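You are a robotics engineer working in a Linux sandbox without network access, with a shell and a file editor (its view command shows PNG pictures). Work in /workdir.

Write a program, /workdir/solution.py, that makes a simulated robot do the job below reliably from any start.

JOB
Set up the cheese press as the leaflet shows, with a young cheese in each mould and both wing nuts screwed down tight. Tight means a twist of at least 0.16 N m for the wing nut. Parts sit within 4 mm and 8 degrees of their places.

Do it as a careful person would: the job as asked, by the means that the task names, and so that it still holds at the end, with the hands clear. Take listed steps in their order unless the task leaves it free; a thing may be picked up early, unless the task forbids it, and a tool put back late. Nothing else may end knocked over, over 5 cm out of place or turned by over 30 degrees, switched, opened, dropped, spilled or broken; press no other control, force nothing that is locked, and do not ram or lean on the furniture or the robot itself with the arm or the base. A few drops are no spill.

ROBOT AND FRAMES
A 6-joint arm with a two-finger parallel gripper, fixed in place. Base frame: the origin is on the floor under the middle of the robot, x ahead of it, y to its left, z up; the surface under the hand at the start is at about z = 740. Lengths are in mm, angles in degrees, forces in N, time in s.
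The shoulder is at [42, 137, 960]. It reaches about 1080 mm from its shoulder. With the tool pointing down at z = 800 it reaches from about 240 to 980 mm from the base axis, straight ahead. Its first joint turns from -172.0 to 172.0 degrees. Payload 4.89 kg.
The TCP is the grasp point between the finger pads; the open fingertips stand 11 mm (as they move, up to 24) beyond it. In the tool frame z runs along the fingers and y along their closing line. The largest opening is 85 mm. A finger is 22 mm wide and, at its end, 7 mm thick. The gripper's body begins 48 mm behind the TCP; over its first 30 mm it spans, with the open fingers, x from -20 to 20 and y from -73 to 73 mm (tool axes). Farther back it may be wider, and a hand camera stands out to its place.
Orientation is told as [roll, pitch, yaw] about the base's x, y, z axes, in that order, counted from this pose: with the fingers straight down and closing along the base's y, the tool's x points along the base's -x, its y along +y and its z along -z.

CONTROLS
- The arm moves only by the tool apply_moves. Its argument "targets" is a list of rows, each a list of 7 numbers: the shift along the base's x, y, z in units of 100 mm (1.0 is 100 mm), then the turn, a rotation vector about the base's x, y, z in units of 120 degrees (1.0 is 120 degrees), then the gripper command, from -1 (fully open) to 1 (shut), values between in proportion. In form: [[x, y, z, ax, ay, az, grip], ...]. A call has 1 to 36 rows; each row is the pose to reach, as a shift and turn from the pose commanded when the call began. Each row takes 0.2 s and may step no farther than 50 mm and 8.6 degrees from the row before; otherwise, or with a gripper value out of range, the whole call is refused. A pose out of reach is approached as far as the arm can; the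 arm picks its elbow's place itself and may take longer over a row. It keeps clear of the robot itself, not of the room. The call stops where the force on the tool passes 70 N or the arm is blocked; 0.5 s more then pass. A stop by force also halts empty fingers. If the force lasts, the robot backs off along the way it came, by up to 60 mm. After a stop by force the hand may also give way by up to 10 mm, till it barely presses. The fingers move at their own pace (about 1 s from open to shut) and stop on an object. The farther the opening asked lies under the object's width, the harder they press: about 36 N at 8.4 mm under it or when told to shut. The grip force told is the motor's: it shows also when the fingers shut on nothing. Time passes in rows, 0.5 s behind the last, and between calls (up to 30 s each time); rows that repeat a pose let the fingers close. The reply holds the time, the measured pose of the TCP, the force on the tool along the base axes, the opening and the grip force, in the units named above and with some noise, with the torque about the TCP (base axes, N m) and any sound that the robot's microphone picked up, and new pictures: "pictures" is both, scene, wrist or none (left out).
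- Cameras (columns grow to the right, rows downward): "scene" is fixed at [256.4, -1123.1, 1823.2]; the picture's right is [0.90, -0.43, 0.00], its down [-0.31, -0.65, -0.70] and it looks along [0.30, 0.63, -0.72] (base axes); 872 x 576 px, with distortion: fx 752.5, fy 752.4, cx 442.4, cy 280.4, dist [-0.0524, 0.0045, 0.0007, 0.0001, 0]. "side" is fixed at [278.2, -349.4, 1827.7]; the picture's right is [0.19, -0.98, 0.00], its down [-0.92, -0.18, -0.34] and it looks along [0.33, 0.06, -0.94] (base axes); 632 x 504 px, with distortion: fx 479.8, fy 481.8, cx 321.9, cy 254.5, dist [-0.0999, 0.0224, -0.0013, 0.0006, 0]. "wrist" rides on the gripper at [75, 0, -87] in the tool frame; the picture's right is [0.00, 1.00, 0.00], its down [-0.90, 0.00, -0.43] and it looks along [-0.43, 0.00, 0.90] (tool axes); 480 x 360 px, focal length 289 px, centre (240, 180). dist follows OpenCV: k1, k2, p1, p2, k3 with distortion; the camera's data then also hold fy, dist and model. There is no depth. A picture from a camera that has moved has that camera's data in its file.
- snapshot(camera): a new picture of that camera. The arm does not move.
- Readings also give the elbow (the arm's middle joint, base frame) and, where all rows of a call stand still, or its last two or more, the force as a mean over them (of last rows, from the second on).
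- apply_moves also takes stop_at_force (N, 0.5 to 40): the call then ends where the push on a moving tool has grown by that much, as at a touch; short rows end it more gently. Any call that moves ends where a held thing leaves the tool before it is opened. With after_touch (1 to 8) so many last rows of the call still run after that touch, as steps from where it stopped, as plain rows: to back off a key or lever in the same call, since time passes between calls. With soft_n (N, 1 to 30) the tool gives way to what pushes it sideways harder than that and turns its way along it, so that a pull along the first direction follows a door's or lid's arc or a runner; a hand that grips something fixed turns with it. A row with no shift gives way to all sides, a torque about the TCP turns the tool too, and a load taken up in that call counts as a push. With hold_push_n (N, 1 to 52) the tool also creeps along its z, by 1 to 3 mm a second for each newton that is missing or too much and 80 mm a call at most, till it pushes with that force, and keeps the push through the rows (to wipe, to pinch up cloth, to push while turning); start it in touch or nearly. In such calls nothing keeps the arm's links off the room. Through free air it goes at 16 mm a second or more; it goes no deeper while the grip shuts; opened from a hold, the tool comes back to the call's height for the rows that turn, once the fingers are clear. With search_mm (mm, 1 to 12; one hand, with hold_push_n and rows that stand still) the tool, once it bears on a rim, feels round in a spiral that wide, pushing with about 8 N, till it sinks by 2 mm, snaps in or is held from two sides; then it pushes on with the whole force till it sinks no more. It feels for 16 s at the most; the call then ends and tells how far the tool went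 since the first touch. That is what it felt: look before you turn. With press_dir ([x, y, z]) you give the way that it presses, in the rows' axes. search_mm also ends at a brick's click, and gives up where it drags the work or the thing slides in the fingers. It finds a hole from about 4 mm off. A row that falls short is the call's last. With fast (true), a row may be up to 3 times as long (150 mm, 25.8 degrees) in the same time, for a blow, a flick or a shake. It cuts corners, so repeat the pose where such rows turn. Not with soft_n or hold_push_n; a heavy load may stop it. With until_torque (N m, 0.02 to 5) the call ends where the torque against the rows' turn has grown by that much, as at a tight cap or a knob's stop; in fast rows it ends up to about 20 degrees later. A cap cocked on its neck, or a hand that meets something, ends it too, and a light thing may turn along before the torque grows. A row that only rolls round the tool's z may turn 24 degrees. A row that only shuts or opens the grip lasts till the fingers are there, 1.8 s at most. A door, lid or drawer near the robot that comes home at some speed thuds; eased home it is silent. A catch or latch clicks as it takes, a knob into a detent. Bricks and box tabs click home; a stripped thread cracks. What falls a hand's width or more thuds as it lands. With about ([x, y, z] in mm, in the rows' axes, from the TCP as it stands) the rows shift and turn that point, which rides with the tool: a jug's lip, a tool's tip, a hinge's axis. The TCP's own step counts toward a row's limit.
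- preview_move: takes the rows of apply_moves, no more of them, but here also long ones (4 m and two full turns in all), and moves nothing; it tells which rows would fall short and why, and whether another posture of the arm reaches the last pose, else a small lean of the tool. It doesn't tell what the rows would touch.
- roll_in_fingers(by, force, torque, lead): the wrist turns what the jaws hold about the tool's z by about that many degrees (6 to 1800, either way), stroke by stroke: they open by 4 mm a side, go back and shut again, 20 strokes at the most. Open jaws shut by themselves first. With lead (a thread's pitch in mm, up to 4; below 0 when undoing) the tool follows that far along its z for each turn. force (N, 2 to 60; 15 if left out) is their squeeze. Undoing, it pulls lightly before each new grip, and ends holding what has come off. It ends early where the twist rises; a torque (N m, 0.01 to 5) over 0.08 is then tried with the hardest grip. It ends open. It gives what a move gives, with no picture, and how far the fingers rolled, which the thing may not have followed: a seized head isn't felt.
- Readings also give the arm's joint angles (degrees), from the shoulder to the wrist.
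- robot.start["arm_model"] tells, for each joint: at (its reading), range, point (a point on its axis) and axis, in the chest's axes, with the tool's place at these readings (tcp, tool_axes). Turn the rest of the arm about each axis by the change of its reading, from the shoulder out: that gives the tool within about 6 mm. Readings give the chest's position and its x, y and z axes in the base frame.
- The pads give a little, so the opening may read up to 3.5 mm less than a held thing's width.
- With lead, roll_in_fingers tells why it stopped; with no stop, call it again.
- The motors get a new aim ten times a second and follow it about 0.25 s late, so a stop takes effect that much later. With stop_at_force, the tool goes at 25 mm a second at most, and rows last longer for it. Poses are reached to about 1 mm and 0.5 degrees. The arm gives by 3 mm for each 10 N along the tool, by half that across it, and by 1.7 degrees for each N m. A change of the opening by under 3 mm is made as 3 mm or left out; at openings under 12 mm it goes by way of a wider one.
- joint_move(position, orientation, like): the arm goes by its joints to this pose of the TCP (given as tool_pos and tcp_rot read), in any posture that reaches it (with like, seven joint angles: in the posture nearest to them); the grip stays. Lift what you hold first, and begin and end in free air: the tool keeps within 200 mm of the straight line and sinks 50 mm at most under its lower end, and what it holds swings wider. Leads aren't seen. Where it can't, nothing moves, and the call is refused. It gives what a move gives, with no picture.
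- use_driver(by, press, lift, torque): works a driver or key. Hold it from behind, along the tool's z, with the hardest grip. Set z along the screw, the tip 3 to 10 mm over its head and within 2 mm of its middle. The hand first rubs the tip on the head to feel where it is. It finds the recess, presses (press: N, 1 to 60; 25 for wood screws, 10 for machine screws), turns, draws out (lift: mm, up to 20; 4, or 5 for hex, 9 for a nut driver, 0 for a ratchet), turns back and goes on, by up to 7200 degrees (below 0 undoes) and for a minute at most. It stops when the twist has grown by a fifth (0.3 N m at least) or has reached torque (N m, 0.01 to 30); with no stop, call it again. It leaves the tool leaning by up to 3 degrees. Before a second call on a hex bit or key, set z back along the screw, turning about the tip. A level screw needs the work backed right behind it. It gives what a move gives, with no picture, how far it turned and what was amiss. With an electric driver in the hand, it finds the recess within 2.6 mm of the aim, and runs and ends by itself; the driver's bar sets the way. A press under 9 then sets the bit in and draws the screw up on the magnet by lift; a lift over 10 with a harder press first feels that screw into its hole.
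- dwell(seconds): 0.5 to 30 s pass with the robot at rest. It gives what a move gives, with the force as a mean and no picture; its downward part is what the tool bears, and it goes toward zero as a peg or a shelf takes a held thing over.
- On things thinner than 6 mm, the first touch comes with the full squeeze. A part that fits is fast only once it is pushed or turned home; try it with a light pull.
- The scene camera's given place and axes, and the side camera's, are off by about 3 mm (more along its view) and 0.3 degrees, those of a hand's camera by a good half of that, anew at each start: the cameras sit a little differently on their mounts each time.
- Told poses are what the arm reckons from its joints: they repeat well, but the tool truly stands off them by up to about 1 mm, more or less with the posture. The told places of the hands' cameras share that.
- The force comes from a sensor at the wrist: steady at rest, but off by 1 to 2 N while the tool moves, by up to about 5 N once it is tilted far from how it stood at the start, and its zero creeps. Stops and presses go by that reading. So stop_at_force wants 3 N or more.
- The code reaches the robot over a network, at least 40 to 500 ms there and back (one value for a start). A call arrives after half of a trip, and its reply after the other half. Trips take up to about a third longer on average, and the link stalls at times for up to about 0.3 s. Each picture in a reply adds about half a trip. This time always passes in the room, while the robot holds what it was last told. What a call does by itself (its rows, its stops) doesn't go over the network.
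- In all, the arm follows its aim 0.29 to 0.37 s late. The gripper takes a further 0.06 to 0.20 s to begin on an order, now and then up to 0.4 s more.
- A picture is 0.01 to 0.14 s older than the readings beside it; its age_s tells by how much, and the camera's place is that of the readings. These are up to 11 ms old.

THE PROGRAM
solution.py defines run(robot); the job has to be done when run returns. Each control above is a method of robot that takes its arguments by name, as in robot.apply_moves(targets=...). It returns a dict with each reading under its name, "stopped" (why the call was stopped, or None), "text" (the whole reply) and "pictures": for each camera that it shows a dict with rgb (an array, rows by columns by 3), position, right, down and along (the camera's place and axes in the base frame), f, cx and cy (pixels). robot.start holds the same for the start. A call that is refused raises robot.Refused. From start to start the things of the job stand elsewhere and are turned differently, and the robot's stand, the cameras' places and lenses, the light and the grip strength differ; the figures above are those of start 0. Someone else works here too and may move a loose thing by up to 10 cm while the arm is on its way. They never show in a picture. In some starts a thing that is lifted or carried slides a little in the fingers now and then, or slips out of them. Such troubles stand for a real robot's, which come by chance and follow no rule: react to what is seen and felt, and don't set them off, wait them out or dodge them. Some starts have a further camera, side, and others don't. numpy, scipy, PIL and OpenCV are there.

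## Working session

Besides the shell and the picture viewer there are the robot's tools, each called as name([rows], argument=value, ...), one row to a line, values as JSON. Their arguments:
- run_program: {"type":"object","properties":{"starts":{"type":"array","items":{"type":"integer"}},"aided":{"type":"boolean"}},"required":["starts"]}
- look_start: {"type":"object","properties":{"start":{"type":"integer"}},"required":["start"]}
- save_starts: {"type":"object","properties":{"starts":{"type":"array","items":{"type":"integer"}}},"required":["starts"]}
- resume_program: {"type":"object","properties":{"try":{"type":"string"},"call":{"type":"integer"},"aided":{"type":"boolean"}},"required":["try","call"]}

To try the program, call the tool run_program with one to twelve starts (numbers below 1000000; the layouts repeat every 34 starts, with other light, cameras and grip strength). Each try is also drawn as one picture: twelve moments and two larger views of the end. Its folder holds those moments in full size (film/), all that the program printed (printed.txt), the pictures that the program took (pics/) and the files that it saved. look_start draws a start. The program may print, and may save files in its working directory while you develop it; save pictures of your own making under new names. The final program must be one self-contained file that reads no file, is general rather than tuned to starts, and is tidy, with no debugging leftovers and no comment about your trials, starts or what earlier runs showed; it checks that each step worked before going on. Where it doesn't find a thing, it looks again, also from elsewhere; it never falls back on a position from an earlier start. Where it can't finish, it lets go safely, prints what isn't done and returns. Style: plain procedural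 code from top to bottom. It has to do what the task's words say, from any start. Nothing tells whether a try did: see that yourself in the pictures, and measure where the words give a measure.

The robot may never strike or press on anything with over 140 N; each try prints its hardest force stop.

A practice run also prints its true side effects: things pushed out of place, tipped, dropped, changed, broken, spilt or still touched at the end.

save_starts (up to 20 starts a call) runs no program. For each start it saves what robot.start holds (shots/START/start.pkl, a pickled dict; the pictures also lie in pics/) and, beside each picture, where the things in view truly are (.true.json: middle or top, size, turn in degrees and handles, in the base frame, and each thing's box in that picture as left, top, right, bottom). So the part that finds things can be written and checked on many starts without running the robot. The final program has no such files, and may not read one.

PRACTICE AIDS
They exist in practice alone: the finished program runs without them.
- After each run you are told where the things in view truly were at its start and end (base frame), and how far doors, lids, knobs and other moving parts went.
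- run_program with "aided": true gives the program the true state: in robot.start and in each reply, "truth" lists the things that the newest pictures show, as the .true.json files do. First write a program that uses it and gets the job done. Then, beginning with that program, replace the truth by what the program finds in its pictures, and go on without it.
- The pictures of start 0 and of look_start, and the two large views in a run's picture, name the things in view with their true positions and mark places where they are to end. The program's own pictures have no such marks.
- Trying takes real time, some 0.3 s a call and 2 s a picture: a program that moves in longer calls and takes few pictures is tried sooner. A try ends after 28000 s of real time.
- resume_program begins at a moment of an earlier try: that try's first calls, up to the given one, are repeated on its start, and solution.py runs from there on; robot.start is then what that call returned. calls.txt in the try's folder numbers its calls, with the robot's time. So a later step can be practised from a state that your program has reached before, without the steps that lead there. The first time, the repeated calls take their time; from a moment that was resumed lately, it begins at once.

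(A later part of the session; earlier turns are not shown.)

```bash
cd /workdir && wc -l src/*.py && cat src/a_head.py src/b_models.py src/c_vision.py
```

```text
   83 src/a_head.py
  154 src/b_models.py
  257 src/c_vision.py
  130 src/d_arm.py
  162 src/e_grips.py
  118 src/f_moves.py
  127 src/g_stock.py
  172 src/h_handling.py
  178 src/i_press.py
   90 src/j_run.py
 1471 total
"""Sets up the cheese press: tray, moulds, cheeses, followers, bar, springs, wing nuts.

The hand camera finds the parts by colour and outline and fits their edges. Every move is
checked against what was seen, and every step is checked by force, grip width and picture.
Lengths are in mm, angles in degrees, forces in N and torques in N m.
"""
from itertools import product
from types import SimpleNamespace as Record

import cv2
import numpy as np
from scipy import ndimage
from scipy.optimize import least_squares
from scipy.spatial import ConvexHull
from scipy.spatial.transform import Rotation

X, Y, Z = np.eye(3)
TOOL_DOWN = np.diag([-1.0, 1.0, -1.0])
OPEN = 85.0

world = Record()


# ---------------------------------------------------------------- small geometry

def turn(axis, degrees):
    return Rotation.from_rotvec(np.multiply(axis, degrees), degrees=True).as_matrix()


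def rotvec(R):
    return Rotation.from_matrix(R).as_rotvec(degrees=True)


def length(v):
    return np.linalg.norm(v, axis=-1)


def unit(v):
    return v / np.maximum(length(v), 1e-9)[..., None]


def heading(v):
    return np.degrees(np.arctan2(v[1], v[0]))


def angle_between(a, b):
    return np.degrees(np.arccos(np.clip(unit(a) @ unit(b), -1, 1)))


def pose(p, R):
    return Record(p=np.array(p, float), R=R)


def shifted(a, shift):
    return pose(a.p + shift, a.R)


def compose(a, b):
    return pose(a.p + a.R @ b.p, a.R @ b.R)


def inverse(a):
    return pose(-a.R.T @ a.p, a.R.T)


def set_pose(thing, a):
    thing.p, thing.R = a.p.copy(), a.R


def hand_turn(yaw, tilt=0.0, lean=0.0):
    """The tool pointing down at this yaw; a positive tilt lowers the camera's side."""
    return turn(Z, yaw) @ turn(X, lean) @ turn(Y, -tilt) @ TOOL_DOWN


def tilt_of(R):
    return angle_between(R[:, 2], Z)


def stood_up(R):
    """These axes after the shortest turn that makes their z upright."""
    return turn(unit(np.cross(R[:, 2], Z)), tilt_of(R)) @ R


# ---------------------------------------------------------------- shapes of the things
# A thing is a set of convex solids. Its origin is the middle of its underside, z is up.

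def box(size, bottom=0.0, x=0.0, y=0.0):
    corners = np.array(list(product((-0.5, 0.5), (-0.5, 0.5), (0, 1))))
    return corners * size + [x, y, bottom]


def circle(radius, z, x=0.0):
    a = np.linspace(0, 2 * np.pi, int(np.clip(radius * 2, 24, 48)), endpoint=False)
    return np.c_[x + radius * np.cos(a), radius * np.sin(a), np.full(len(a), z)]


def lathe(profile, x=0.0):
    rim = circle(profile[0][0], 0) / profile[0][0]
    return np.vstack([rim * radius + [x, 0, z] for radius, z in profile])


def rounded(radius, bottom, top, fillet):
    """An upright cylinder with rounded edges."""
    arc = [(radius - fillet * (1 - np.sin(a)), fillet * (1 - np.cos(a))) for a in np.radians([0, 30, 60, 90])]
    return lathe([(r, bottom + z) for r, z in arc] + [(r, top - z) for r, z in arc])


def prism(outline, thickness):
    return np.array([(x, side * thickness / 2, z) for x, z in outline for side in (-1, 1)])


def make_solid(corners):
    """Corners, face planes, and the face planes with bevels added for telling distances."""
    faces = np.unique(ConvexHull(corners).equations.round(5), axis=0)
    bevels = unit(np.array([d for d in product((-1.0, 0, 1), repeat=3) if any(d)]))
    hull = np.vstack([faces, np.c_[bevels, -(corners @ bevels.T).max(0)]])
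    middle = (corners.min(0) + corners.max(0)) / 2
    return Record(corners=corners, faces=faces, hull=hull, middle=middle,
                  radius=length(corners - middle).max())


def edge_samples(corners, spacing):
    """Points along a solid's edges, each with its direction and its two faces' normals."""
    hull = ConvexHull(corners)
    normals, samples = hull.equations[:, :3], []
    for i, k in product(range(len(normals)), range(3)):
        j = hull.neighbors[i, k]
        if j > i and normals[i] @ normals[j] < 0.9999:
            a, b = corners[np.delete(hull.simplices[i], k)]
            count = max(1, round(length(b - a) / spacing))
            samples += [(a + (b - a) * (n + 0.5) / count, unit(b - a), normals[i], normals[j])
                        for n in range(count)]
    return samples


UPRIGHT, ON_SIDE, ON_HEAD = turn(X, 0), turn(X, 90), turn(X, 180)


def make_shape(name, solids, spacing, colour, rests=(UPRIGHT,), yaws=(0,), rims=()):
    """colour: limits of its tone; rests: the ways it can lie, the usual one first; yaws: the
    turns in which to look for it upright; rims: (radius, z, x, facing) of its holes."""
    samples = [s for corners in solids for s in edge_samples(corners, spacing)]
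    for radius, z, x, facing in rims:
        samples += [(p, unit(np.cross(Z, p - x * X)), facing * Z, 0 * Z)
                    for p in circle(radius, z, x)]
    corners = np.vstack(solids)
    low, high = corners.min(0), corners.max(0)
    return Record(name=name, solids=[make_solid(c) for c in solids], edges=np.array(samples),
                  corners=corners, size=high - low, middle=(low + high) / 2,
                  colour=np.array(colour), rests=rests, yaws=yaws, round=len(yaws) == 1)


ROD_X, ROD_TOP, SEAT_X = 116.0, 188.0, 45.0
WING = [(9.5, 3.5), (13.1, 3.6), (21.5, 14), (21.1, 21.8), (14.1, 22.7), (7.7, 13)]
SIDES = (-1, 1)
HALF_TURN = range(0, 180, 15)
WOOD = ((-1.0, 0.27), (-0.04, 0.055), (-0.028, 0.028))
GREY = ((-0.9, 1.0), (-0.21, -0.02), (-0.06, 0.04))

SLATE = make_shape(
    "slate",
    [box((280, 124, 26))]
    + [box((24.7, 6.7, 6.5), 26, a * 62.6, b * 49.6) for a in SIDES for b in SIDES]
    + [box((6.7, 39.5, 6.5), 26, a * 97.7) for a in SIDES]
    + [lathe([(9, 26), (9, 29.4)], a * ROD_X) for a in SIDES]
    + [lathe([(4, 29.4), (4, 186), (3.1, ROD_TOP)], a * ROD_X) for a in SIDES],
    5, ((-1.4, 0.0), (-0.34, -0.13), (-0.08, 0.02)), yaws=HALF_TURN)
LEAFLET = make_shape(
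    "leaflet", [prism([(-96.5, 0), (96.5, 0), (49.5, 265)], 420)],
    12, ((0.15, 1.0), (-0.2, 0.03), (-0.06, 0.04)), yaws=range(-45, 46, 15))
TRAY = make_shape(
    "tray",
    [box((180, 84, 4))]
    + [box((186, 3, 19.4), 0, 0, a * 43.5) for a in SIDES]
    + [box((3, 84, 19.4), 0, a * 91.5) for a in SIDES]
    + [lathe([(35, 4), (35, 10.4)], a * SEAT_X) for a in SIDES],
    5, GREY, yaws=HALF_TURN,
    rims=[(31, 4.2, a * SEAT_X, 1) for a in SIDES])
BAR = make_shape(
    "bar", [box((276, 36, 16))],
    6, ((-1.6, 0.3), (0.17, 0.6), (-0.03, 0.2)), yaws=HALF_TURN,
    rims=[(5.1, 8 + b * 8, a * ROD_X, b) for a in SIDES for b in SIDES])
MOULD = make_shape(
    "mould", [lathe([(30.2, 0), (30.2, 70)])],
    4, GREY, (UPRIGHT, ON_SIDE), rims=[(28.3, 70, 0, 1)])
CHEESE = make_shape(
    "cheese", [rounded(25.9, 0, 40, 3.5)],
    4, ((-0.3, 1.0), (-0.12, 0.2), (-0.13, 0.04)), (UPRIGHT, ON_SIDE))
FOLLOWER = make_shape(
    "follower", [rounded(26, 0, 12, 1.2), rounded(14, 6, 56, 0.8)],
    4, ((-0.7, 0.8), (0.04, 0.3), (-0.08, 0.02)), (UPRIGHT, turn(X, 105.3), ON_HEAD))
SPRING = make_shape(
    "spring", [lathe([(10, 0), (10, 32)])],
    3, GREY, (UPRIGHT, ON_SIDE), rims=[(4.8, 32, 0, 1), (4.8, 0, 0, -1)])
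NUT = make_shape(
    "wing nut",
    [lathe([(9.7, 0), (8, 12.2)])] + [prism(WING, 3.7) * [a, 1, 1] for a in SIDES],
    2, ((-1.4, 0.8), (0.17, 1.1), (-0.35, -0.06)),
    (ON_SIDE, ON_SIDE @ turn(Z, 22), ON_SIDE @ turn(Z, -22), turn(X, 123), UPRIGHT, ON_HEAD), HALF_TURN,
    [(4.2, 12.2, 0, 1), (4.2, 0, 0, -1)])
SHAPES = [SLATE, LEAFLET, TRAY, BAR, MOULD, FOLLOWER, CHEESE, SPRING, NUT]


def fingertip(width):
    """How far the fingertips stand beyond the TCP at this opening."""
    return np.interp(width, [0, 19, 36, 44, 55, 70.6, 85.3], [24.3, 24.6, 23.2, 22.2, 20.5, 16.6, 11.3])


def finger_corners(width):
    """The fingers and their links as convex solids in the tool frame, a little too large."""
    y, z = width / 2, fingertip(width)
    finger = [(y - 1, z + 1), (y + 8, z + 1), (y + 12, z - 10), (y + 15, z - 45), (y - 1, z - 45)]
    link = [(y - 1, z - 42), (y + 31, z - 42), (y + 35, z - 52), (73, -80), (4, -80)]
    return [prism(outline, thickness)[:, [1, 0, 2]] * [1, side, 1]
            for outline, thickness in ((finger, 24), (link, 34)) for side in SIDES]


def make_part(shape, spot, R):
    """A thing at rest on the table with its middle over the spot."""
    p = np.array([spot[0], spot[1], 0.0]) - R @ shape.middle
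    p[2] = world.table - (shape.corners @ R[2]).min()
    return Record(shape=shape, p=p, R=R, known=True, placed=False)


def middle(part):
    return part.p + part.R @ part.shape.middle


def upright(part):
    return part.R[2, 2] > 0.95


def others(part=None):
    """The things whose places are known, but for this one."""
    return [other for other in world.parts if other.known and other is not part]


# ---------------------------------------------------------------- seeing

def make_view(picture, tool, width):
    """A picture from the hand camera with the tool's pose, and masks of what the fingers
    (past_fingers) and the held thing (clear) leave in sight."""
    rgb = np.asarray(picture["rgb"], np.float32)
    view = Record(rgb=rgb, tool=tool, f=picture["f"], tone=None,
                  centre=np.array([picture["cx"], picture["cy"]]) - 0.5)
    view.past_fingers = 1 - paint(view, [tool.p + c @ tool.R.T for c in finger_corners(width)])
    load = paint(view, solid_corners([world.held] if world.held else []))
    view.clear = view.past_fingers * (1 - cv2.dilate(load, np.ones((5, 5))))
    return view


def camera(view):
    return compose(view.tool, world.mount)


def project(view, points, eye=None):
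    eye = eye or camera(view)
    local = (points - eye.p) @ eye.R
    return view.centre + view.f * local[..., :2] / np.maximum(local[..., 2:], 1.0)


def sample(image, uv, how=cv2.INTER_LINEAR):
    uv = np.clip(uv, -1e4, 1e4).astype(np.float32)
    return cv2.remap(image, uv[..., 0], uv[..., 1], how)


def fill(size, point_sets):
    """A mask of the convex hulls of some sets of pixel places."""
    mask = np.zeros(size, np.uint8)
    for points in point_sets:
        outline = cv2.convexHull(np.round(np.clip(points, -2e4, 2e4) * 8).astype(np.int32))
        cv2.fillConvexPoly(mask, outline, 1, shift=3)
    return mask.astype(np.float32)


def paint(view, corner_sets):
    return fill(view.rgb.shape[:2], [project(view, corners) for corners in corner_sets])


def solid_corners(parts):
    return [part.p + solid.corners @ part.R.T for part in parts for solid in part.shape.solids]


def within(tones, limits):
    """1 where a tone lies within the limits, 0 where it does not, with soft borders."""
    low, high = np.transpose(limits)
    depth = np.minimum(tones - low, high - tones) / [0.15, 0.025, 0.015]
    return np.clip(depth.min(2) + 0.5, 0, 1).astype(np.float32)


def tone(view):
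    """Brightness, yellowness and redness of each pixel, as logarithms relative to the table
    round about it. Sheen and shade count as table where no sharp edge sets them off."""
    if view.tone is None:
        red, green, blue = np.log(cv2.GaussianBlur(view.rgb, (0, 0), 0.8) + 12).transpose(2, 0, 1)
        raw = np.dstack([green, green - blue, red - green + 0.55 * (blue - green)])
        pixels = raw[view.clear > 0][::11]
        view.wood = np.median(pixels, axis=0) if world.wood is None else world.wood
        for spread in (0.08, 0.05, 0.03, 0.03):
            near = length((pixels - view.wood) / [10, 1, 1]) < spread
            if near.sum() > 300:
                view.wood = np.median(pixels[near], axis=0)
        raw -= view.wood
        soft = cv2.GaussianBlur(raw * np.float32([1, 2, 2]), (0, 0), 1)
        slope = length(np.dstack(np.gradient(soft, axis=(0, 1))))
        steep = slope > np.clip(3.5 * np.median(slope[view.clear > 0]), 0.03, 0.06)
        patches, count = ndimage.label(~ndimage.binary_dilation(steep) & (view.clear > 0))
        woody = ndimage.mean(within(raw, WOOD), patches, np.arange(count + 1)) > 0.6
        weight = (woody[patches] & (patches > 0))[2::4, 2::4, None].astype(np.float32)
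        total = cv2.GaussianBlur(np.dstack([raw[2::4, 2::4] * weight, weight]), (0, 0), 5)
        view.tone = raw - cv2.resize(total[..., :3] / (total[..., 3:] + 0.02), raw.shape[1::-1])
        view.tone[..., 1] += np.interp(view.tone[..., 0], [-0.7, -0.1, 0.15, 0.5], [-0.035, -0.012, 0.01, 0.08])
    return view.tone


def table_colour(views):
    for view in views:
        tone(view)
        view.tone = None
    return np.median([view.wood for view in views], axis=0)


def level_grid(centre, cells, cell):
    """Points of a square, level grid; rows run along x and columns along y."""
    steps = np.arange(-cells, cells + 1) * cell
    return centre + steps[:, None, None] * X + steps[None, :, None] * Y


def hidden(points, eye, parts):
    """Which points lie behind some solid as seen from the eye."""
    blocked = np.zeros(len(points), bool)
    for part in parts:
        local, origin = (points - part.p) @ part.R, (eye - part.p) @ part.R
        rays = origin - local
        for solid in part.shape.solids:
            near = length(np.cross(solid.middle - local, unit(rays))) < solid.radius
            if near.any():
                height = local[near] @ solid.faces[:, :3].T + solid.faces[:, 3] + 0.3
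                rate = rays[near] @ solid.faces[:, :3].T
                crossing = -height / np.where(abs(rate) < 1e-9, 1e-9, rate)
                enter = np.where(rate < 0, crossing, 0).max(1, initial=0)
                leave = np.where(rate >= 0, crossing, 1).min(1, initial=1)
                blocked[near] |= enter < leave
    return blocked


def visible_edges(part, view):
    """Edge points that should show: in the part's frame, as pixels, and their normals there."""
    eye = camera(view)
    points, along, face_a, face_b = part.shape.edges.transpose(1, 0, 2)
    rays = (eye.p - part.p) @ part.R - points
    front_a, front_b = (rays * face_a).sum(1) > 0, (rays * face_b).sum(1) > 0
    sharp = (face_a * face_b).sum(1) < 0.7
    shown = (front_a != front_b) | (sharp & front_a)
    points, along = points[shown], along[shown]
    placed = part.p + points @ part.R.T
    uv = project(view, placed, eye)
    normals = unit(project(view, placed + 0.1 * along @ part.R.T, eye) - uv)[:, ::-1] * [1, -1]
    mask = view.past_fingers if part is world.held else view.clear
    keep = sample(mask, uv[:, None] + normals[:, None] * [[-2], [2]]).min(1) > 0.99
    keep[keep] = ~hidden(placed[keep], eye.p, others(part) + [part])
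    return points[keep], uv[keep], normals[keep]


def nearest_edges(view, uv, normals, reach):
    """For each point, the offset along its normal to a strong edge near it, and if there is one."""
    steps = np.arange(-reach - 1, reach + 1.01, 0.5)
    line = uv[:, None] + steps[:, None] * normals[:, None]
    sideways = normals[:, None, ::-1] * [1, -1]
    profile = sum(sample(view.rgb, line + k * sideways, cv2.INTER_CUBIC) for k in (-1, 0, 1)) / 3
    slope = length(profile[:, 2:] - profile[:, :-2])
    before, peak, after = slope[:, :-2], slope[:, 1:-1], slope[:, 2:]
    score = peak * (peak >= before) * (peak >= after) * np.exp(-0.7 * (steps[2:-2] / reach) ** 2)
    best = np.arange(len(uv)), score.argmax(1)
    bend = np.minimum(before[best] - 2 * peak[best] + after[best], -1e-6)
    offset = steps[2:-2][best[1]] + np.clip(0.25 * (before[best] - after[best]) / bend, -0.25, 0.25)
    return offset, score[best] > 12


def edge_matches(part, views, reach):
    matches = []
    for view in views:
        points, uv, normals = visible_edges(part, view)
        if len(points):
            offset, found = nearest_edges(view, uv, normals, reach)
            matches.append(Record(view=view, points=points, normals=normals, offset=offset,
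                                  found=found, target=uv + normals * offset[:, None]))
    return matches


def support(part, views, unseen=0.0):
    """The share of the part's edges that the pictures bear out; unseen if they hardly show it."""
    hits = [m.found & (abs(m.offset) < np.clip(170 / length(middle(part) - camera(m.view).p), 1.1, 1.7))
            for m in edge_matches(part, views, 2)]
    return (sum(h.sum() for h in hits) + 10 * unseen) / (sum(map(len, hits)) + 10)


NARROW, WIDE = (3, 2, 1.5), (12, 8, 5, 3, 2, 1.5)


def fit(part, views, leeway, axes=np.eye(3), reaches=(5, 3, 2, 1.5), mount_leeway=(0,) * 6):
    """Moves the part onto its edges in the pictures and returns their support. leeway is the
    doubt about its shift along and turn about the axes; mount_leeway that about the camera."""
    leeway = np.array([*leeway, *mount_leeway], float)
    free = leeway > 0
    first, pivot, mount = pose(part.p, part.R), middle(part), world.mount

    def apply(values):
        change = np.zeros(12)
        change[free] = values * leeway[free]
        spin = turn(axes @ change[3:6], 1)
        part.p, part.R = pivot + axes @ change[:3] + spin @ (first.p - pivot), spin @ first.R
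        world.mount = compose(mount, pose(change[6:9], turn(change[9:], 1)))

    def misfit(values, matches, scale):
        apply(values)
        gaps = [((project(m.view, part.p + m.points @ part.R.T) - m.target) * m.normals).sum(1)[m.found]
                for m in matches]
        return np.concatenate([np.sign(g) * scale * np.sqrt(np.log1p((g / scale) ** 2)) for g in gaps] + [1.5 * values])

    values = np.zeros(free.sum())
    for reach in reaches:
        matches = edge_matches(part, views, reach)
        values = least_squares(misfit, values, args=(matches, reach / 3), xtol=1e-4, ftol=1e-4, max_nfev=12).x
        apply(values)
    return support(part, views)


def fit_on_table(part, views, doubt=4.0, reaches=(5, 3, 2, 1.5)):
    spin = 0 if part.shape.round and abs(part.R[2, 2]) > 0.9 else 8
    return fit(part, views, (doubt, doubt, 0, 0, 0, spin), reaches=reaches)


def outline_match(shape, spot, rest, layers):
    """The rest pose near a spot whose outline best parts the shape's colour from the table."""
    cell = max(1.5, length(shape.size) / 70)
    inner, slack = int(0.62 * length(shape.size) / cell) + 6, int(6 + 0.2 * length(shape.size) / cell)
    grid = level_grid(spot, inner + slack, cell)
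    warped = [(camera(view).p, cv2.split(sample(maps, project(view, grid)))) for view, maps in layers]
    warped.sort(key=lambda w: -w[1][2][2 * slack:-2 * slack, 2 * slack:-2 * slack].mean() / length(w[0] - spot))

    def rate(yaw):
        part = make_part(shape, spot, turn(Z, yaw) @ rest)
        sums = np.zeros((4, 2 * slack + 1, 2 * slack + 1))
        for eye, (own, wood, shown) in warped[:4]:
            flat = [eye + (c - eye) * (spot[2] - eye[2]) / (c[:, 2:] - eye[2]) for c in solid_corners([part])]
            inside = fill((2 * inner + 1,) * 2, [(f - spot)[:, 1::-1] / cell + inner for f in flat])
            around = cv2.dilate(inside, np.ones((9, 9))) - inside
            for total, image, mask in zip(sums, (own - wood, shown) * 2, (inside, inside, around, around)):
                total += cv2.matchTemplate(image, mask, cv2.TM_CCORR) / max(mask.sum(), 1)
        score = (sums[0] / (sums[1] + 0.15) - sums[2] / (sums[3] + 0.15)) / 2
        part.p[:2] += (np.array(np.unravel_index(score.argmax(), score.shape)) - slack) * cell
        return Record(score=score.max(), part=part, yaw=yaw)

    yaws = np.arange(0, 360, 15) if abs(rest[2, 2]) < 0.9 else shape.yaws
    best = max(map(rate, yaws), key=lambda r: r.score)
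    for step in (7, 3.5, 1.5) if len(yaws) > 1 else ():
        best = max([best, rate(best.yaw - step), rate(best.yaw + step)], key=lambda r: r.score)
    best.settled = abs(middle(best.part) - spot)[:2].max() < 0.5 * slack * cell
    return best


def detect(shape, views, centre, radius, rests, count=1):
    """Up to count things of this shape on the table, among what known things do not explain."""
    layers = []
    for view in views:
        unexplained = view.clear * (1 - cv2.dilate(paint(view, solid_corners(others())), np.ones((3, 3))))
        wood = within(tone(view), WOOD)
        maps = np.dstack([within(tone(view), shape.colour) * (1 - wood), wood, np.ones_like(wood)])
        layers.append((view, maps * unexplained[..., None]))
    level = world.table + min(shape.size[2] / 2, 25)
    grid = level_grid(np.array([*centre[:2], level]), int(radius / 4), 4)
    total = sum(sample(maps, project(view, grid)) for view, maps in layers)
    own, wood = (total[..., k] / (total[..., 2] + 0.3) for k in (0, 1))
    blur = np.sqrt(shape.size[0] * shape.size[1]) / 14
    heat = (ndimage.gaussian_filter(own, blur) - ndimage.gaussian_filter(own, 3 * blur)) \
        * np.minimum(1, 2 * ndimage.gaussian_filter(wood, 3 * blur))
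    peaks = np.argwhere((heat == ndimage.maximum_filter(heat, int(4 * blur) + 3)) & (heat > 0.03))
    rated = []
    for peak, rest in product(sorted(map(tuple, peaks), key=lambda peak: -heat[peak])[:count + 4], rests):
        match = outline_match(shape, grid[peak], rest, layers)
        for _ in range(2):
            if match.score > 0.2 and not match.settled:
                match = outline_match(shape, np.array([*middle(match.part)[:2], level]), rest, layers)
        if match.score > 0.43:
            match.edges = fit_on_table(match.part, views, 4 + blur / 2, (4 + blur // 2, 4, 3, 2, 1.5))
            rated.append(match)
    found = []
    for match in sorted(rated, key=lambda r: -r.score * r.edges ** 2):
        if match.edges > 0.55 and all(length(middle(match.part) - middle(f)) > shape.size[1] for f in found):
            found.append(match.part)
    return found[:count]
```

```bash
cd /workdir && cat src/d_arm.py src/e_grips.py
```

```text
# ---------------------------------------------------------------- the arm and its room
# A stance is the TCP's place followed by three wrist angles in radians: the dip of the
# wrist's middle link and the last two joints. Straight lines between stances are paths.

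UPPER_ARM, FOREARM, WRIST_ASIDE, WRIST_LINK, WRIST_TO_TCP = 425.0, 392.0, 134.0, 100.0, 242.0


def stance(tool):
    along = tool.R[:, 2]
    wrist = tool.p - WRIST_TO_TCP * along - world.shoulder
    swing = np.arctan2(wrist[1], wrist[0]) - np.arcsin(min(1, WRIST_ASIDE / length(wrist[:2])))
    out = np.array([np.cos(swing), np.sin(swing), 0])
    aside = np.cross(Z, out)
    link = unit(np.cross(along, aside))
    return np.array([*tool.p, np.arctan2(-link[2], link @ out), np.arccos(along @ aside),
                     np.arctan2(-tool.R[:, 0] @ np.cross(along, link), -tool.R[:, 0] @ link)])


def arm_at(stances):
    """For each stance: the tool's axes, the elbow's bend, if it is reached, and the arm as balls."""
    p = stances[:, :3] - world.shoulder
    dip, sway, roll = stances[:, 3:].T[..., None]
    offset = (WRIST_ASIDE + WRIST_TO_TCP * np.cos(sway[:, 0])) / length(p[:, :2])
    swing = np.arctan2(p[:, 1], p[:, 0]) - np.arcsin(np.clip(offset, -1, 1))
    out = np.c_[np.cos(swing), np.sin(swing), 0 * swing]
    aside = np.cross(Z, out)
    link = np.cos(dip) * out - np.sin(dip) * Z
    along = np.cos(sway) * aside - np.sin(sway) * (np.cos(dip) * Z + np.sin(dip) * out)
    across = -np.cos(roll) * link - np.sin(roll) * np.cross(along, link)
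    wrist = p - WRIST_TO_TCP * along
    end = wrist - WRIST_LINK * link - WRIST_ASIDE * aside
    cosine = (length(end) ** 2 - UPPER_ARM ** 2 - FOREARM ** 2) / (2 * UPPER_ARM * FOREARM)
    bend = np.arccos(np.clip(cosine, -1, 1))
    lean = np.arctan2((end * out).sum(1), end[:, 2]) \
        - np.arctan2(FOREARM * np.sin(bend), UPPER_ARM + FOREARM * np.cos(bend))
    elbow = UPPER_ARM * (np.sin(lean)[:, None] * out + np.cos(lean)[:, None] * Z)
    balls = ([(elbow + k * aside, 65) for k in (25, 85, 145)]
             + [(elbow + k * (end - elbow), 57) for k in np.linspace(0.14, 1.04, 16)]
             + [(end + k * aside, 41) for k in np.linspace(34, WRIST_ASIDE, 6)]
             + [(wrist - k * link, 41) for k in np.linspace(0, 130, 7)]
             + [(wrist + k * along, 41) for k in np.linspace(15, 115, 6)])
    bend = np.degrees(bend)
    reached = (bend > 6) & (bend < 150) & (abs(roll[:, 0]) < np.radians(173)) & (abs(sway[:, 0] - np.pi / 2) < 1.1)
    return Record(R=np.stack([across, np.cross(along, across), along], axis=2), bend=bend, reached=reached,
                  balls=np.stack([b[0] for b in balls], axis=1) + world.shoulder, radii=[b[1] for b in balls])


def hand_balls(width):
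    """The gripper and its camera as rows of x, y, z and radius in the tool frame."""
    y, z = width / 2, fingertip(width)
    finger = ([(x, y + 4, z - k, 4.5) for x in (-7, 0, 7) for k in (4, 12, 22, 32)]
              + [(x, y + 6.5, z - k, 5.5) for x in (-4, 4) for k in (13, 22, 31, 40)]
              + [(x, y + k, z - 53, 10) for x in (-5, 5) for k in (10, 24)]
              + [(0, y / 2 + 36, -58, 17), (0, 50, -80, 20), (0, 22, -66, 21)])
    body = ([(0, 0, -98, 42), (0, 0, -115, 41), (80, 0, -98, 23), (50, 0, -115, 18)]
            + [(-34, y, z, 22) for y in (-8, 8) for z in (-88, -108)])
    return np.vstack([body, finger, np.multiply(finger, [1, -1, 1, 1])])


def load_balls(part, grasp):
    steps = [np.linspace(-size / 2 + 3, size / 2 - 3, int(size / 12) + 2) for size in part.shape.size]
    points = grasp.p + (part.shape.middle + np.array(list(product(*steps)))) @ grasp.R.T
    if part.shape.round:
        points = points[length(((points - grasp.p) @ grasp.R)[:, :2]) < part.shape.size[0] / 2]
    return np.c_[points, np.full(len(points), 5)]


def distance_to(parts, points, limit):
    """How far each point is from the nearest of the parts, up to a limit."""
    distances = np.full(points.shape[:-1], float(limit))
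    for part in parts:
        local = (points - part.p) @ part.R
        close = (abs(local - part.shape.middle) - part.shape.size / 2).max(-1) < limit
        for solid in part.shape.solids if close.any() else ():
            outside = (local[close] @ solid.hull[:, :3].T + solid.hull[:, 3]).max(1)
            distances[close] = np.minimum(distances[close], outside)
    return distances


def clearance(stances, balls, parts):
    """For each stance, the gap (up to 30) between robot and room; -99 if it is out of reach."""
    arm = arm_at(stances)
    hand = stances[:, None, :3] + balls[:, :3] @ arm.R.transpose(0, 2, 1)
    centres = np.concatenate([arm.balls, hand], axis=1)
    radii = np.r_[arm.radii, balls[:, 3]]
    above_table = centres[..., 2] - world.table + np.where(radii < 8, 15, 0)
    room = np.minimum(above_table, world.wall - centres[..., 0])
    gaps = np.minimum(room, distance_to(parts, centres, 90)) - radii
    return np.where(arm.reached, np.minimum(gaps.min(1), 30), -99)


def raised(start, height):
    """The stance lifted to a height, and drawn in as far as the arm's reach asks."""
    if start[2] >= height:
        return start
    inward = unit((world.shoulder - start[:3]) * [1, 1, 0])
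    tries = np.array([[*(start[:2] + k * inward[:2]), height, *start[3:]] for k in range(0, 400, 4)])
    return tries[np.argmax(arm_at(tries).bend > min(22, arm_at(start[None]).bend[0]))]


def leg(a, b):
    """Stances from a to b, one for each row, gathering and losing speed gently."""
    fine = a + np.linspace(0, 1, 9)[:, None] * (b - a)
    R = arm_at(fine).R
    rows = 8 * max(length(b[:3] - a[:3]) / 8 / 46, length(rotvec(R[1:] @ R[:-1].transpose(0, 2, 1))).max() / 8)
    count = int(np.ceil(rows)) + 2 if rows > 1 else 2
    speeds = np.minimum(1, np.minimum(np.arange(1, count + 1), np.arange(count, 0, -1)) / 3)
    return a + (np.cumsum(speeds) / speeds.sum())[:, None] * (b - a)


def plan_path(start, goal, balls, parts):
    """The corners of a low way up, across and down that keeps well clear, or None."""
    a, b = stance(start), stance(goal)
    lowest = 0 if length(goal.p - start.p) < 90 else 150
    best, least = None, np.inf
    for height in world.table + np.array([lowest, 180, 210, 240, 270, 300, 340, 390, 440]):
        corners = [a, raised(a, height), raised(b, height), b]
        path = np.vstack([np.linspace(c, d, 2 + int(length((d - c) * [1, 1, 1, 240, 240, 140]) / 10))
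                          for c, d in zip(corners, corners[1:])])
        gaps = clearance(path, balls, parts)
        gone = np.r_[0, np.cumsum(length(np.diff(path[:, :3], axis=0)))]
        wanted = np.minimum(np.minimum(gaps[0] + 0.15 * gone, gaps[-1] + 0.15 * (gone[-1] - gone)), 20)
        lack = (wanted - gaps).max()
        if gaps[-1] > 0 and gaps.min() > min(gaps[0], gaps[-1], 10) - 2.5 and lack < least - 2:
            best, least = corners, lack
        if least < 2:
            break
    return best


# ---------------------------------------------------------------- choosing grips and places
# For each shape: how deep between the fingers it is held, how much wider they open, how far
# they are told to shut, and its holds as (point, closing direction, width, cost).

GRIPS = {
    "tray": (6.5, 17, 0, [((0, side * 44.3, 13), Y, 3, 0) for side in SIDES]),
    "mould": (13, 14, 55, [((0, 0, 58 + up), None, 60.4, up) for up in (0, 4)]),
    "cheese": (8.5, 14, 48.8, [((0, 0, 32.5), None, 51, 0)]),
    "follower": (10, 16, 0, [((0, 0, 46 + up), None, 28, up) for up in (0, 4)]),
    "bar": (6, 9, 0, [((x, 0, 9), Y, 36, abs(x) / 3) for x in range(-120, 121, 40)]),
    "spring": (9, 14, 14, [((0, 0, 23 + up), None, 20, up) for up in (0, 4)]),
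    "wing nut": (9.5, 12, 0, [((0, 0, 17.7), X, 44, 0), ((0, 0, 9), Z, 19, 25)]),
}
RIM_GRIP = (5, 14, 0, [(29.2 * out + 66 * Z, out, 3.5, 0) for out in circle(1, 0)])
TILTS, LEANS = [*range(-70, -40, 2), *range(-40, 37, 4)], (0, -5, 5, -10, 10)
HOVER = 65.0


def fingertip_height(tool, width):
    """How far the lowest corner of the fingertips is above the table."""
    return tool.p[2] - world.table - abs(tool.R[2]) @ [11, width / 2 + 7, fingertip(width)]


def grips(part, tilts, leans=(0,), yaw_step=10, kind=None):
    """The ways to take the part with the tool at these tilts and the fingers at these slopes."""
    depth, extra, shut, holds = kind or GRIPS[part.shape.name]
    for point, direction, width, cost in holds:
        if direction is not None:
            closing = part.R @ direction
            yaws = [heading(closing) + 90 * side for side in SIDES if abs(closing[2]) < 0.6]
        elif abs(part.R[2, 2]) < 0.9:
            yaws = [heading(part.R[:, 2]) + yaw for yaw in (0, 180)]
        else:
            yaws = heading(part.p - world.shoulder) + np.arange(0, 360, yaw_step)
        spot = part.p + part.R @ point
        for yaw, tilt, lean in product(yaws, tilts, leans):
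            R, sine = hand_turn(yaw, tilt, lean), np.sin(np.radians(tilt))
            beyond = fingertip(width) - (depth if abs(tilt) < 40 else min(depth, 7))
            p = spot - R @ [6 * sine * (spot[2] < world.table + 20), 0, beyond]
            p[2] += max(0, 0.5 - fingertip_height(pose(p, R), width))
            if not lean or fingertip(width) - (spot - p) @ R[:, 2] - abs(R[2, 1]) * width / 2 > 1.5:
                yield Record(tool=pose(p, R), point=np.array(point), width=width, opening=width + extra, shut=shut,
                             cost=cost + 0.4 * abs(tilt) + 3 * abs(lean), tilt=tilt, release=part.R)


def pose_costs(tools, balls, parts):
    """What speaks against coming straight down to each pose; infinite where it cannot be done."""
    stances = np.array([stance(tool) for tool in tools])
    gaps, bends = np.full(len(tools), 30.0), np.full(len(tools), 180.0)
    for height in (0, HOVER, HOVER / 2):
        lifted = stances + [0, 0, height, 0, 0, 0]
        arm = arm_at(lifted)
        gaps[~arm.reached], bends = 0, np.minimum(bends, arm.bend)
        hopeful = gaps > 0.5
        gaps[hopeful] = np.minimum(gaps[hopeful], clearance(lifted[hopeful], balls, parts))
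    costs = 150 / (abs(gaps) + 2) + 0.6 * np.maximum(0, 35 - bends) + 2 * abs(stances[:, 5] - stance(world.aim)[5])
    return np.where(gaps > 0.5, costs, np.inf)


def best_grip(part, options, limit=np.inf):
    """The easiest of the grips over which the camera has the part in sight. After a mishap
    chance has a say, so that the same grip is not tried over and over."""
    options = list(options)
    costs = np.array([grip.cost for grip in options], float)
    for opening in {grip.opening for grip in options}:
        group = [k for k, grip in enumerate(options) if grip.opening == opening]
        costs[group] += pose_costs([options[k].tool for k in group], hand_balls(opening), others(part))
    for k in np.argsort(costs + world.chance.uniform(0, 5 * world.mishaps, len(costs))):
        eye = compose(options[k].tool, world.mount).p + HOVER * Z
        if costs[k] < limit and not hidden(middle(part)[None], eye, others(part))[0]:
            return options[k]
    return None


def plain_grip(part):
    """The grip from straight above with which an upright part goes onto the press."""
    return best_grip(part, (g for g in grips(part, [0]) if g.cost == 0 and upright(part)), 55)


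def righting_grip(part):
    """A grip from which the wrist can stand the part up, or so nearly that it settles on its
    base. A part on its head is laid on its side first."""
    targets = [90] if tilt_of(part.R) > 150 else [0, 12, 24, 32] if part.shape is NUT else [0, 12, 24]
    options = []
    for grip, target, side in product(grips(part, (-60, -45, -30, -15, 0, 15, 30, 35)), targets, SIDES):
        swing = turn(unit(grip.tool.R[:, 1] * [1, 1, 0]), side * (tilt_of(part.R) - target))
        place = make_part(part.shape, part.p, swing @ part.R)
        after = compose(place, compose(inverse(part), grip.tool))
        if (abs(tilt_of(place.R) - target) < 3 and fingertip_height(after, grip.width) > 0
                and -62 < np.degrees(np.arctan2(-after.R[2, 0], -after.R[2, 2])) < 37):
            options.append(Record(**{**vars(grip), "release": place.R, "cost": grip.cost + 0.6 * target}))
    return best_grip(part, options, 35 + min((grip.cost for grip in options), default=0))


def levelling_touch(nut):
    """A pose in which the fingertips' edges bear on both wings of a lying nut."""
    spot = np.array([*(nut.p + 19 * nut.R[:, 2])[:2], world.table + 6])
    options = []
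    for side, tilt in product(SIDES, (0, 15, 30)):
        R = hand_turn(heading(nut.R[:, 2]) + 90 - 90 * side, side * tilt)
        options.append(Record(tool=pose(spot - R @ [11 * side, 0, fingertip(26)], R), width=26, opening=26, cost=tilt))
    return best_grip(nut, options)


def settled(place):
    """How a part comes to rest that is let go in this pose: if it leans, it tips back about its foot."""
    R = stood_up(place.R) if tilt_of(place.R) < 40 else place.R
    foot = place.shape.corners[(place.shape.corners @ place.R[2]).argmin()]
    return make_part(place.shape, place.p + place.R @ foot + R @ (place.shape.middle - foot), R)


def next_grip(part):
    return plain_grip(part) if upright(part) else righting_grip(part)


def fetching_grip(part):
    """Any grip that reaches the part, be it far away or in a tight spot."""
    return best_grip(part, grips(part, TILTS, (0,) if part.shape.round else LEANS, 2), 90)


def awkward_grip(part):
    """The last resort: a grip on a mould's near wall, or one with the very fingertips."""
    on_wall = part.shape is MOULD and upright(part) and best_grip(part, grips(part, TILTS, (-25, 25), kind=RIM_GRIP))
    return on_wall or best_grip(part, grips(part, TILTS, LEANS, 3, (4.5, *GRIPS[part.shape.name][1:])))


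def dragging_touch(part):
    """A pose in which the shut fingers bear on a low part's top, with the shift that gains most room."""
    corners = np.vstack(solid_corners([part]))
    top = corners[corners[:, 2] > corners[:, 2].max() - 0.5].mean(0)
    points = load_balls(part, part)[:, :3]
    shifts = [way for way in circle(25, 0) if distance_to(others(part), points + way / 5, 9).min()
              > distance_to(others(part), points, 9).min() - 0.5]
    if not shifts or (part.shape.round and upright(part)):
        return None
    shift = max(shifts, key=lambda way: np.sqrt(np.maximum(distance_to(others(part), points + way, 90), 0)).mean()
                + 0.02 * way @ unit(world.shoulder - top))
    tools = [pose(top - R @ [-11 * np.sign(R[2, 0].round(3)), 0, fingertip(0)], R)
             for R in (hand_turn(yaw, tilt) for yaw in range(0, 360, 10) for tilt in (-40, -25, -10, 0, 10, 25))]
    ends = pose_costs([shifted(tool, shift) for tool in tools], hand_balls(0), others(part))
    return best_grip(part, [Record(tool=tool, width=0, opening=0, shift=shift, cost=cost + 50 * abs(tool.R[2, 0]))
                            for tool, cost in zip(tools, ends)])


def free_place(part, R):
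    """Where to set the held part down, turned like R but for its yaw, so that it is easy to
    take again: a pose on the stretch of table over which the parts were found."""
    spots = level_grid(world.slate.p + 20 * Z, 20, 25).reshape(-1, 3)
    spots = spots[(spots[:, :2] @ world.area[:, :2].T + world.area[:, 2]).max(1) < -15]
    room = distance_to(others(part), spots, 110)
    far = np.maximum(0, abs(length((spots - world.shoulder)[:, :2]) - 570) - 130)
    ranking = 0.06 * length(spots - part.p) + 0.3 * far - room
    balls = np.vstack([hand_balls(world.grip.opening), load_balls(part, world.grasp) + [0, 0, 0, 2.5]])
    for limit, spot in product((22, 45), spots[np.argsort(ranking)[:60]]):
        places = [make_part(part.shape, spot, turn(Z, yaw) @ R) for yaw in range(0, 360, 15)]
        costs = pose_costs([compose(place, inverse(world.grasp)) for place in places], balls, others(part))
        for k in np.argsort(costs)[:4]:
            if costs[k] < limit and next_grip(settled(places[k])):
                return places[k]
    raise RuntimeError(f"no free place for the {part.shape.name}")
```

```bash
cd /workdir && cat src/f_moves.py src/g_stock.py
```

```text
# ---------------------------------------------------------------- moving and looking
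# world.aim is the pose last commanded, world.tool the pose last measured.

def note(reading):
    """Keeps what the robot tells. What it holds rides along."""
    world.reading, world.width = reading, reading["opening"]
    R = Rotation.from_euler("xyz", reading["tcp_rot"], degrees=True).as_matrix()
    world.tool = pose(reading["tool_pos"], R @ TOOL_DOWN)
    if world.held:
        set_pose(world.held, compose(world.tool, world.grasp))


def send(steps, **options):
    """One call, its rows given as (shift, turn) from the aim. True if it ran to its end."""
    grip = 1 - 2 * min(world.opening, OPEN) / OPEN
    note(world.robot.apply_moves(
        targets=[[*map(float, (*shift / 100, *spin / 120, grip))] for shift, spin in steps], **options))
    shift, spin = steps[-1]
    world.aim = pose(world.aim.p + shift, turn(spin, 1) @ world.aim.R)
    if world.reading["stopped"] or "hold_push_n" in options:
        world.aim = world.tool
    return not world.reading["stopped"]


def follow(poses, **options):
    """Runs the tool through the poses, a row for each. True if nothing stopped it."""
    while poses:
        steps = [(a.p - world.aim.p, rotvec(a.R @ world.aim.R.T)) for a in poses[:36]]
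        count = next((k for k, (_, spin) in enumerate(steps) if length(spin) > 168), len(steps))
        if not send(steps[:count], **options):
            return False
        poses = poses[count:]
    return True


def set_grip(opening):
    world.opening = opening
    send([(0 * Z, 0 * Z)] * 2)


def holds():
    return world.reading["finger_force"] > 1.5 and -min(4, world.grip.width / 2) < world.width - world.grip.width < 4


def check_load():
    if world.held and not holds():
        lost, world.held = world.held, None
        lost.known, world.focus = False, middle(lost)
        raise RuntimeError(f"the {lost.shape.name} has left the fingers")


def go_by(corners):
    stances = np.vstack([np.vstack([leg(a, b), b]) for a, b in zip(corners, corners[1:]) if a is not b])
    arrived = follow([pose(s[:3], R) for s, R in zip(stances, arm_at(stances).R)])
    check_load()
    if not arrived:
        raise RuntimeError(f"the arm was held up ({world.reading['stopped']})")


def rise(height=HOVER):
    """Straight up, as far as the arm reaches."""
    tries = stance(world.aim) + np.linspace(height, 0, 12)[:, None] * [0, 0, 1, 0, 0, 0]
    go_by([tries[-1], tries[arm_at(tries).reached.argmax()]])


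def find_way(goal):
    balls = hand_balls(max(world.width, world.opening))
    if world.held:
        balls = np.vstack([balls, load_balls(world.held, world.grasp)])
    return plan_path(world.aim, goal, balls, others(world.held))


def travel(goal):
    corners = find_way(goal)
    if corners is None:
        raise RuntimeError("no free way for the arm")
    go_by(corners)
    drift = rotvec(world.tool.R @ world.aim.R.T)
    world.aim = pose(world.aim.p + 0.3 * (world.tool.p - world.aim.p), turn(drift, 0.3) @ world.aim.R)


def lower(point, marks, force=4):
    """Straight down to the point, slowly near the marked heights, till the first touch.
    Returns how far above the point it ended."""
    heights = [world.aim.p[2]] * 2
    while heights[-1] > point[2]:
        near = any(abs(heights[-1] - mark - 2) < 6 for mark in marks)
        heights.append(max(point[2], heights[-1] - (1.4 if near else 4.8)))
    follow([pose([*point[:2], z], world.aim.R) for z in heights], stop_at_force=force)
    check_load()
    return world.tool.p[2] - point[2]


def look():
    return make_view(world.robot.snapshot(camera="wrist")["pictures"]["wrist"], world.tool, world.width)


def look_from(point, yaws, distance):
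    """Pictures of the point from about these sides, as far as the arm can get there."""
    views = []
    for yaw in yaws:
        for swivel, tilt, farther in product((0, -25, 25), (0, 15, 30), (0, 50, 110)):
            R = hand_turn(yaw + swivel, tilt)
            sight = turn(Y, 5) @ world.mount.R[:, 2]
            tool = pose(point - R @ (world.mount.p + (distance + farther) * sight), R)
            if np.isfinite(pose_costs([tool], hand_balls(OPEN), others(world.held))[0]) and find_way(tool):
                travel(tool)
                views.append(look())
                break
    return views


def look_around(point, spread, distance):
    """Pictures of the point from the robot's side and from left and right, the nearest first."""
    swivels = np.array([-spread, 0, spread]) * (1 if stance(world.aim)[5] > 0 else -1)
    return look_from(point, heading(point - world.shoulder) + swivels, distance)


# ---------------------------------------------------------------- finding the things

def overview(spots, swivel=0):
    """Pictures from high above these places on the table."""
    views = []
    for spot in spots:
        reach = np.array([*spot, world.table + 390]) - world.shoulder
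        reach[:2] *= min(1, 785 / length(reach[:2]))
        travel(pose(world.shoulder + reach, hand_turn(swivel)))
        views.append(look())
    return views


def survey(swivel):
    """Pictures of the whole table, in two rows about the press."""
    centre = world.slate.p[1] if world.slate.known else world.aim.p[1] / 2
    spots = [(420, -290), (420, 0), (420, 290), (680, 270), (680, 0), (680, -270)]
    return overview([(x - abs(swivel), centre + y) for x, y in spots], swivel)


def missing():
    return [part for part in world.parts if not part.known]


def move_press(before):
    """What sits on the slate goes where the slate has gone."""
    if world.slate.R[:, 0] @ before.R[:, 0] < 0:
        world.slate.R = world.slate.R @ turn(Z, 180)
    for part in world.parts:
        if part.placed:
            set_pose(part, compose(world.slate, compose(inverse(before), part)))


def take_stock(views, centre, radius, toppled):
    """Forgets the things that the pictures contradict and looks for all that are missing."""
    before = pose(world.slate.p, world.slate.R)
    for part in others(world.held):
        if not part.placed and part.shape is not LEAFLET and support(part, views, unseen=1) < 0.5:
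            part.known = fit_on_table(part, views) > 0.55
    for shape in SHAPES:
        wanted = [part for part in missing() if part.shape is shape]
        rests = shape.rests if toppled else shape.rests[:1]
        for part, found in zip(wanted, detect(shape, views, centre, radius, rests, len(wanted)) if wanted else ()):
            set_pose(part, found)
            part.known = True
    move_press(before)


def find_slate(views):
    """The slate's size in the pictures also tells how far back the camera sits."""
    for found in () if world.slate.known else detect(SLATE, views, views[0].tool.p + 300 * X, 900, [UPRIGHT]):
        set_pose(world.slate, found)
        world.slate.known = True
    if world.slate.known:
        fit(world.slate, views, (6, 6, 0, 0, 0, 3), reaches=WIDE, mount_leeway=(0.5, 0.5, 3, 0.2, 0.2, 0.2))


def search_table():
    """Surveys the table, again from other sides while something is missing. The leaflet is
    only in the way, so the job can do without it."""
    views = []
    for swivel in (0, 30, -30):
        views = views[-6:] + survey(swivel)
        if world.wood is None:
            world.wood = table_colour(views)
            find_slate(views)
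        for toppled in (False, True):
            if missing():
                take_stock(views, np.array([700, world.aim.p[1] + 270]), 800, toppled)
        if not missing():
            break
    names = [part.shape.name for part in missing() if part.shape is not LEAFLET]
    if names:
        raise RuntimeError("not found: " + ", ".join(names))
    world.survey = views


def find_everything():
    """Finds the slate, then the parts about it, and notes how far the table reaches at least."""
    for y in world.aim.p[1] / 2 + np.array([0, 300, -300]):
        if not world.slate.known:
            find_slate(overview([(400, y)]))
    search_table()
    corners = np.vstack(solid_corners(others()))
    world.wall = max(corners[:, 0].max() + 25, max(part.p[0] for part in others()) + 110)
    world.area = ConvexHull([part.p[:2] for part in others() if part.shape is not LEAFLET]).equations


def feel_height():
    """Touches the slate between its rods, which tells the height of the table."""
    point = world.slate.p + (26 + fingertip(0)) * Z
    tools = [pose(point + HOVER * Z, hand_turn(heading(world.slate.R[:, 0]) + side * 90)) for side in SIDES]
    world.opening = 0
    travel(tools[pose_costs(tools, hand_balls(0), others()).argmin()])
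    if fit(world.slate, [look()], (4, 4, 2, 0, 0, 3), reaches=WIDE) < 0.5:
        raise RuntimeError("the slate is not where it was")
    change = lower(point - 12 * Z, [point[2]]) - 12
    touched = world.reading["stopped"]
    rise()
    if not touched:
        raise RuntimeError("the slate was not felt")
    world.table += change
    for part in world.parts:
        part.p[2] += change


def gauge_rods():
    """Measures the rods from several sides, and with them how the camera sits on the hand."""
    slate, before = world.slate, pose(world.slate.p, world.slate.R)
    world.opening, world.focus = OPEN, slate.p
    tips = [slate.p + slate.R @ [side * ROD_X, 0, ROD_TOP - 25] for side in SIDES]
    views = [view for tip in tips for view in look_around(tip, 100, 195)]
    slate.R, slate.p[2] = stood_up(slate.R), world.table
    fit_on_table(slate, views)
    if fit(slate, views, (2, 2, 0, 0.15, 0.15, 1), mount_leeway=(1.5, 1.5, 1.5, 0.3, 0.3, 0.3)) < 0.5:
        raise RuntimeError("the slate is not where it was")
    move_press(before)


def refine_places():
    """Once the table's height and the camera's seat are measured, the survey tells more."""
    for part in others(world.slate):
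        before = pose(part.p, part.R)
        if fit_on_table(part, world.survey) < 0.55:
            set_pose(part, before)
```

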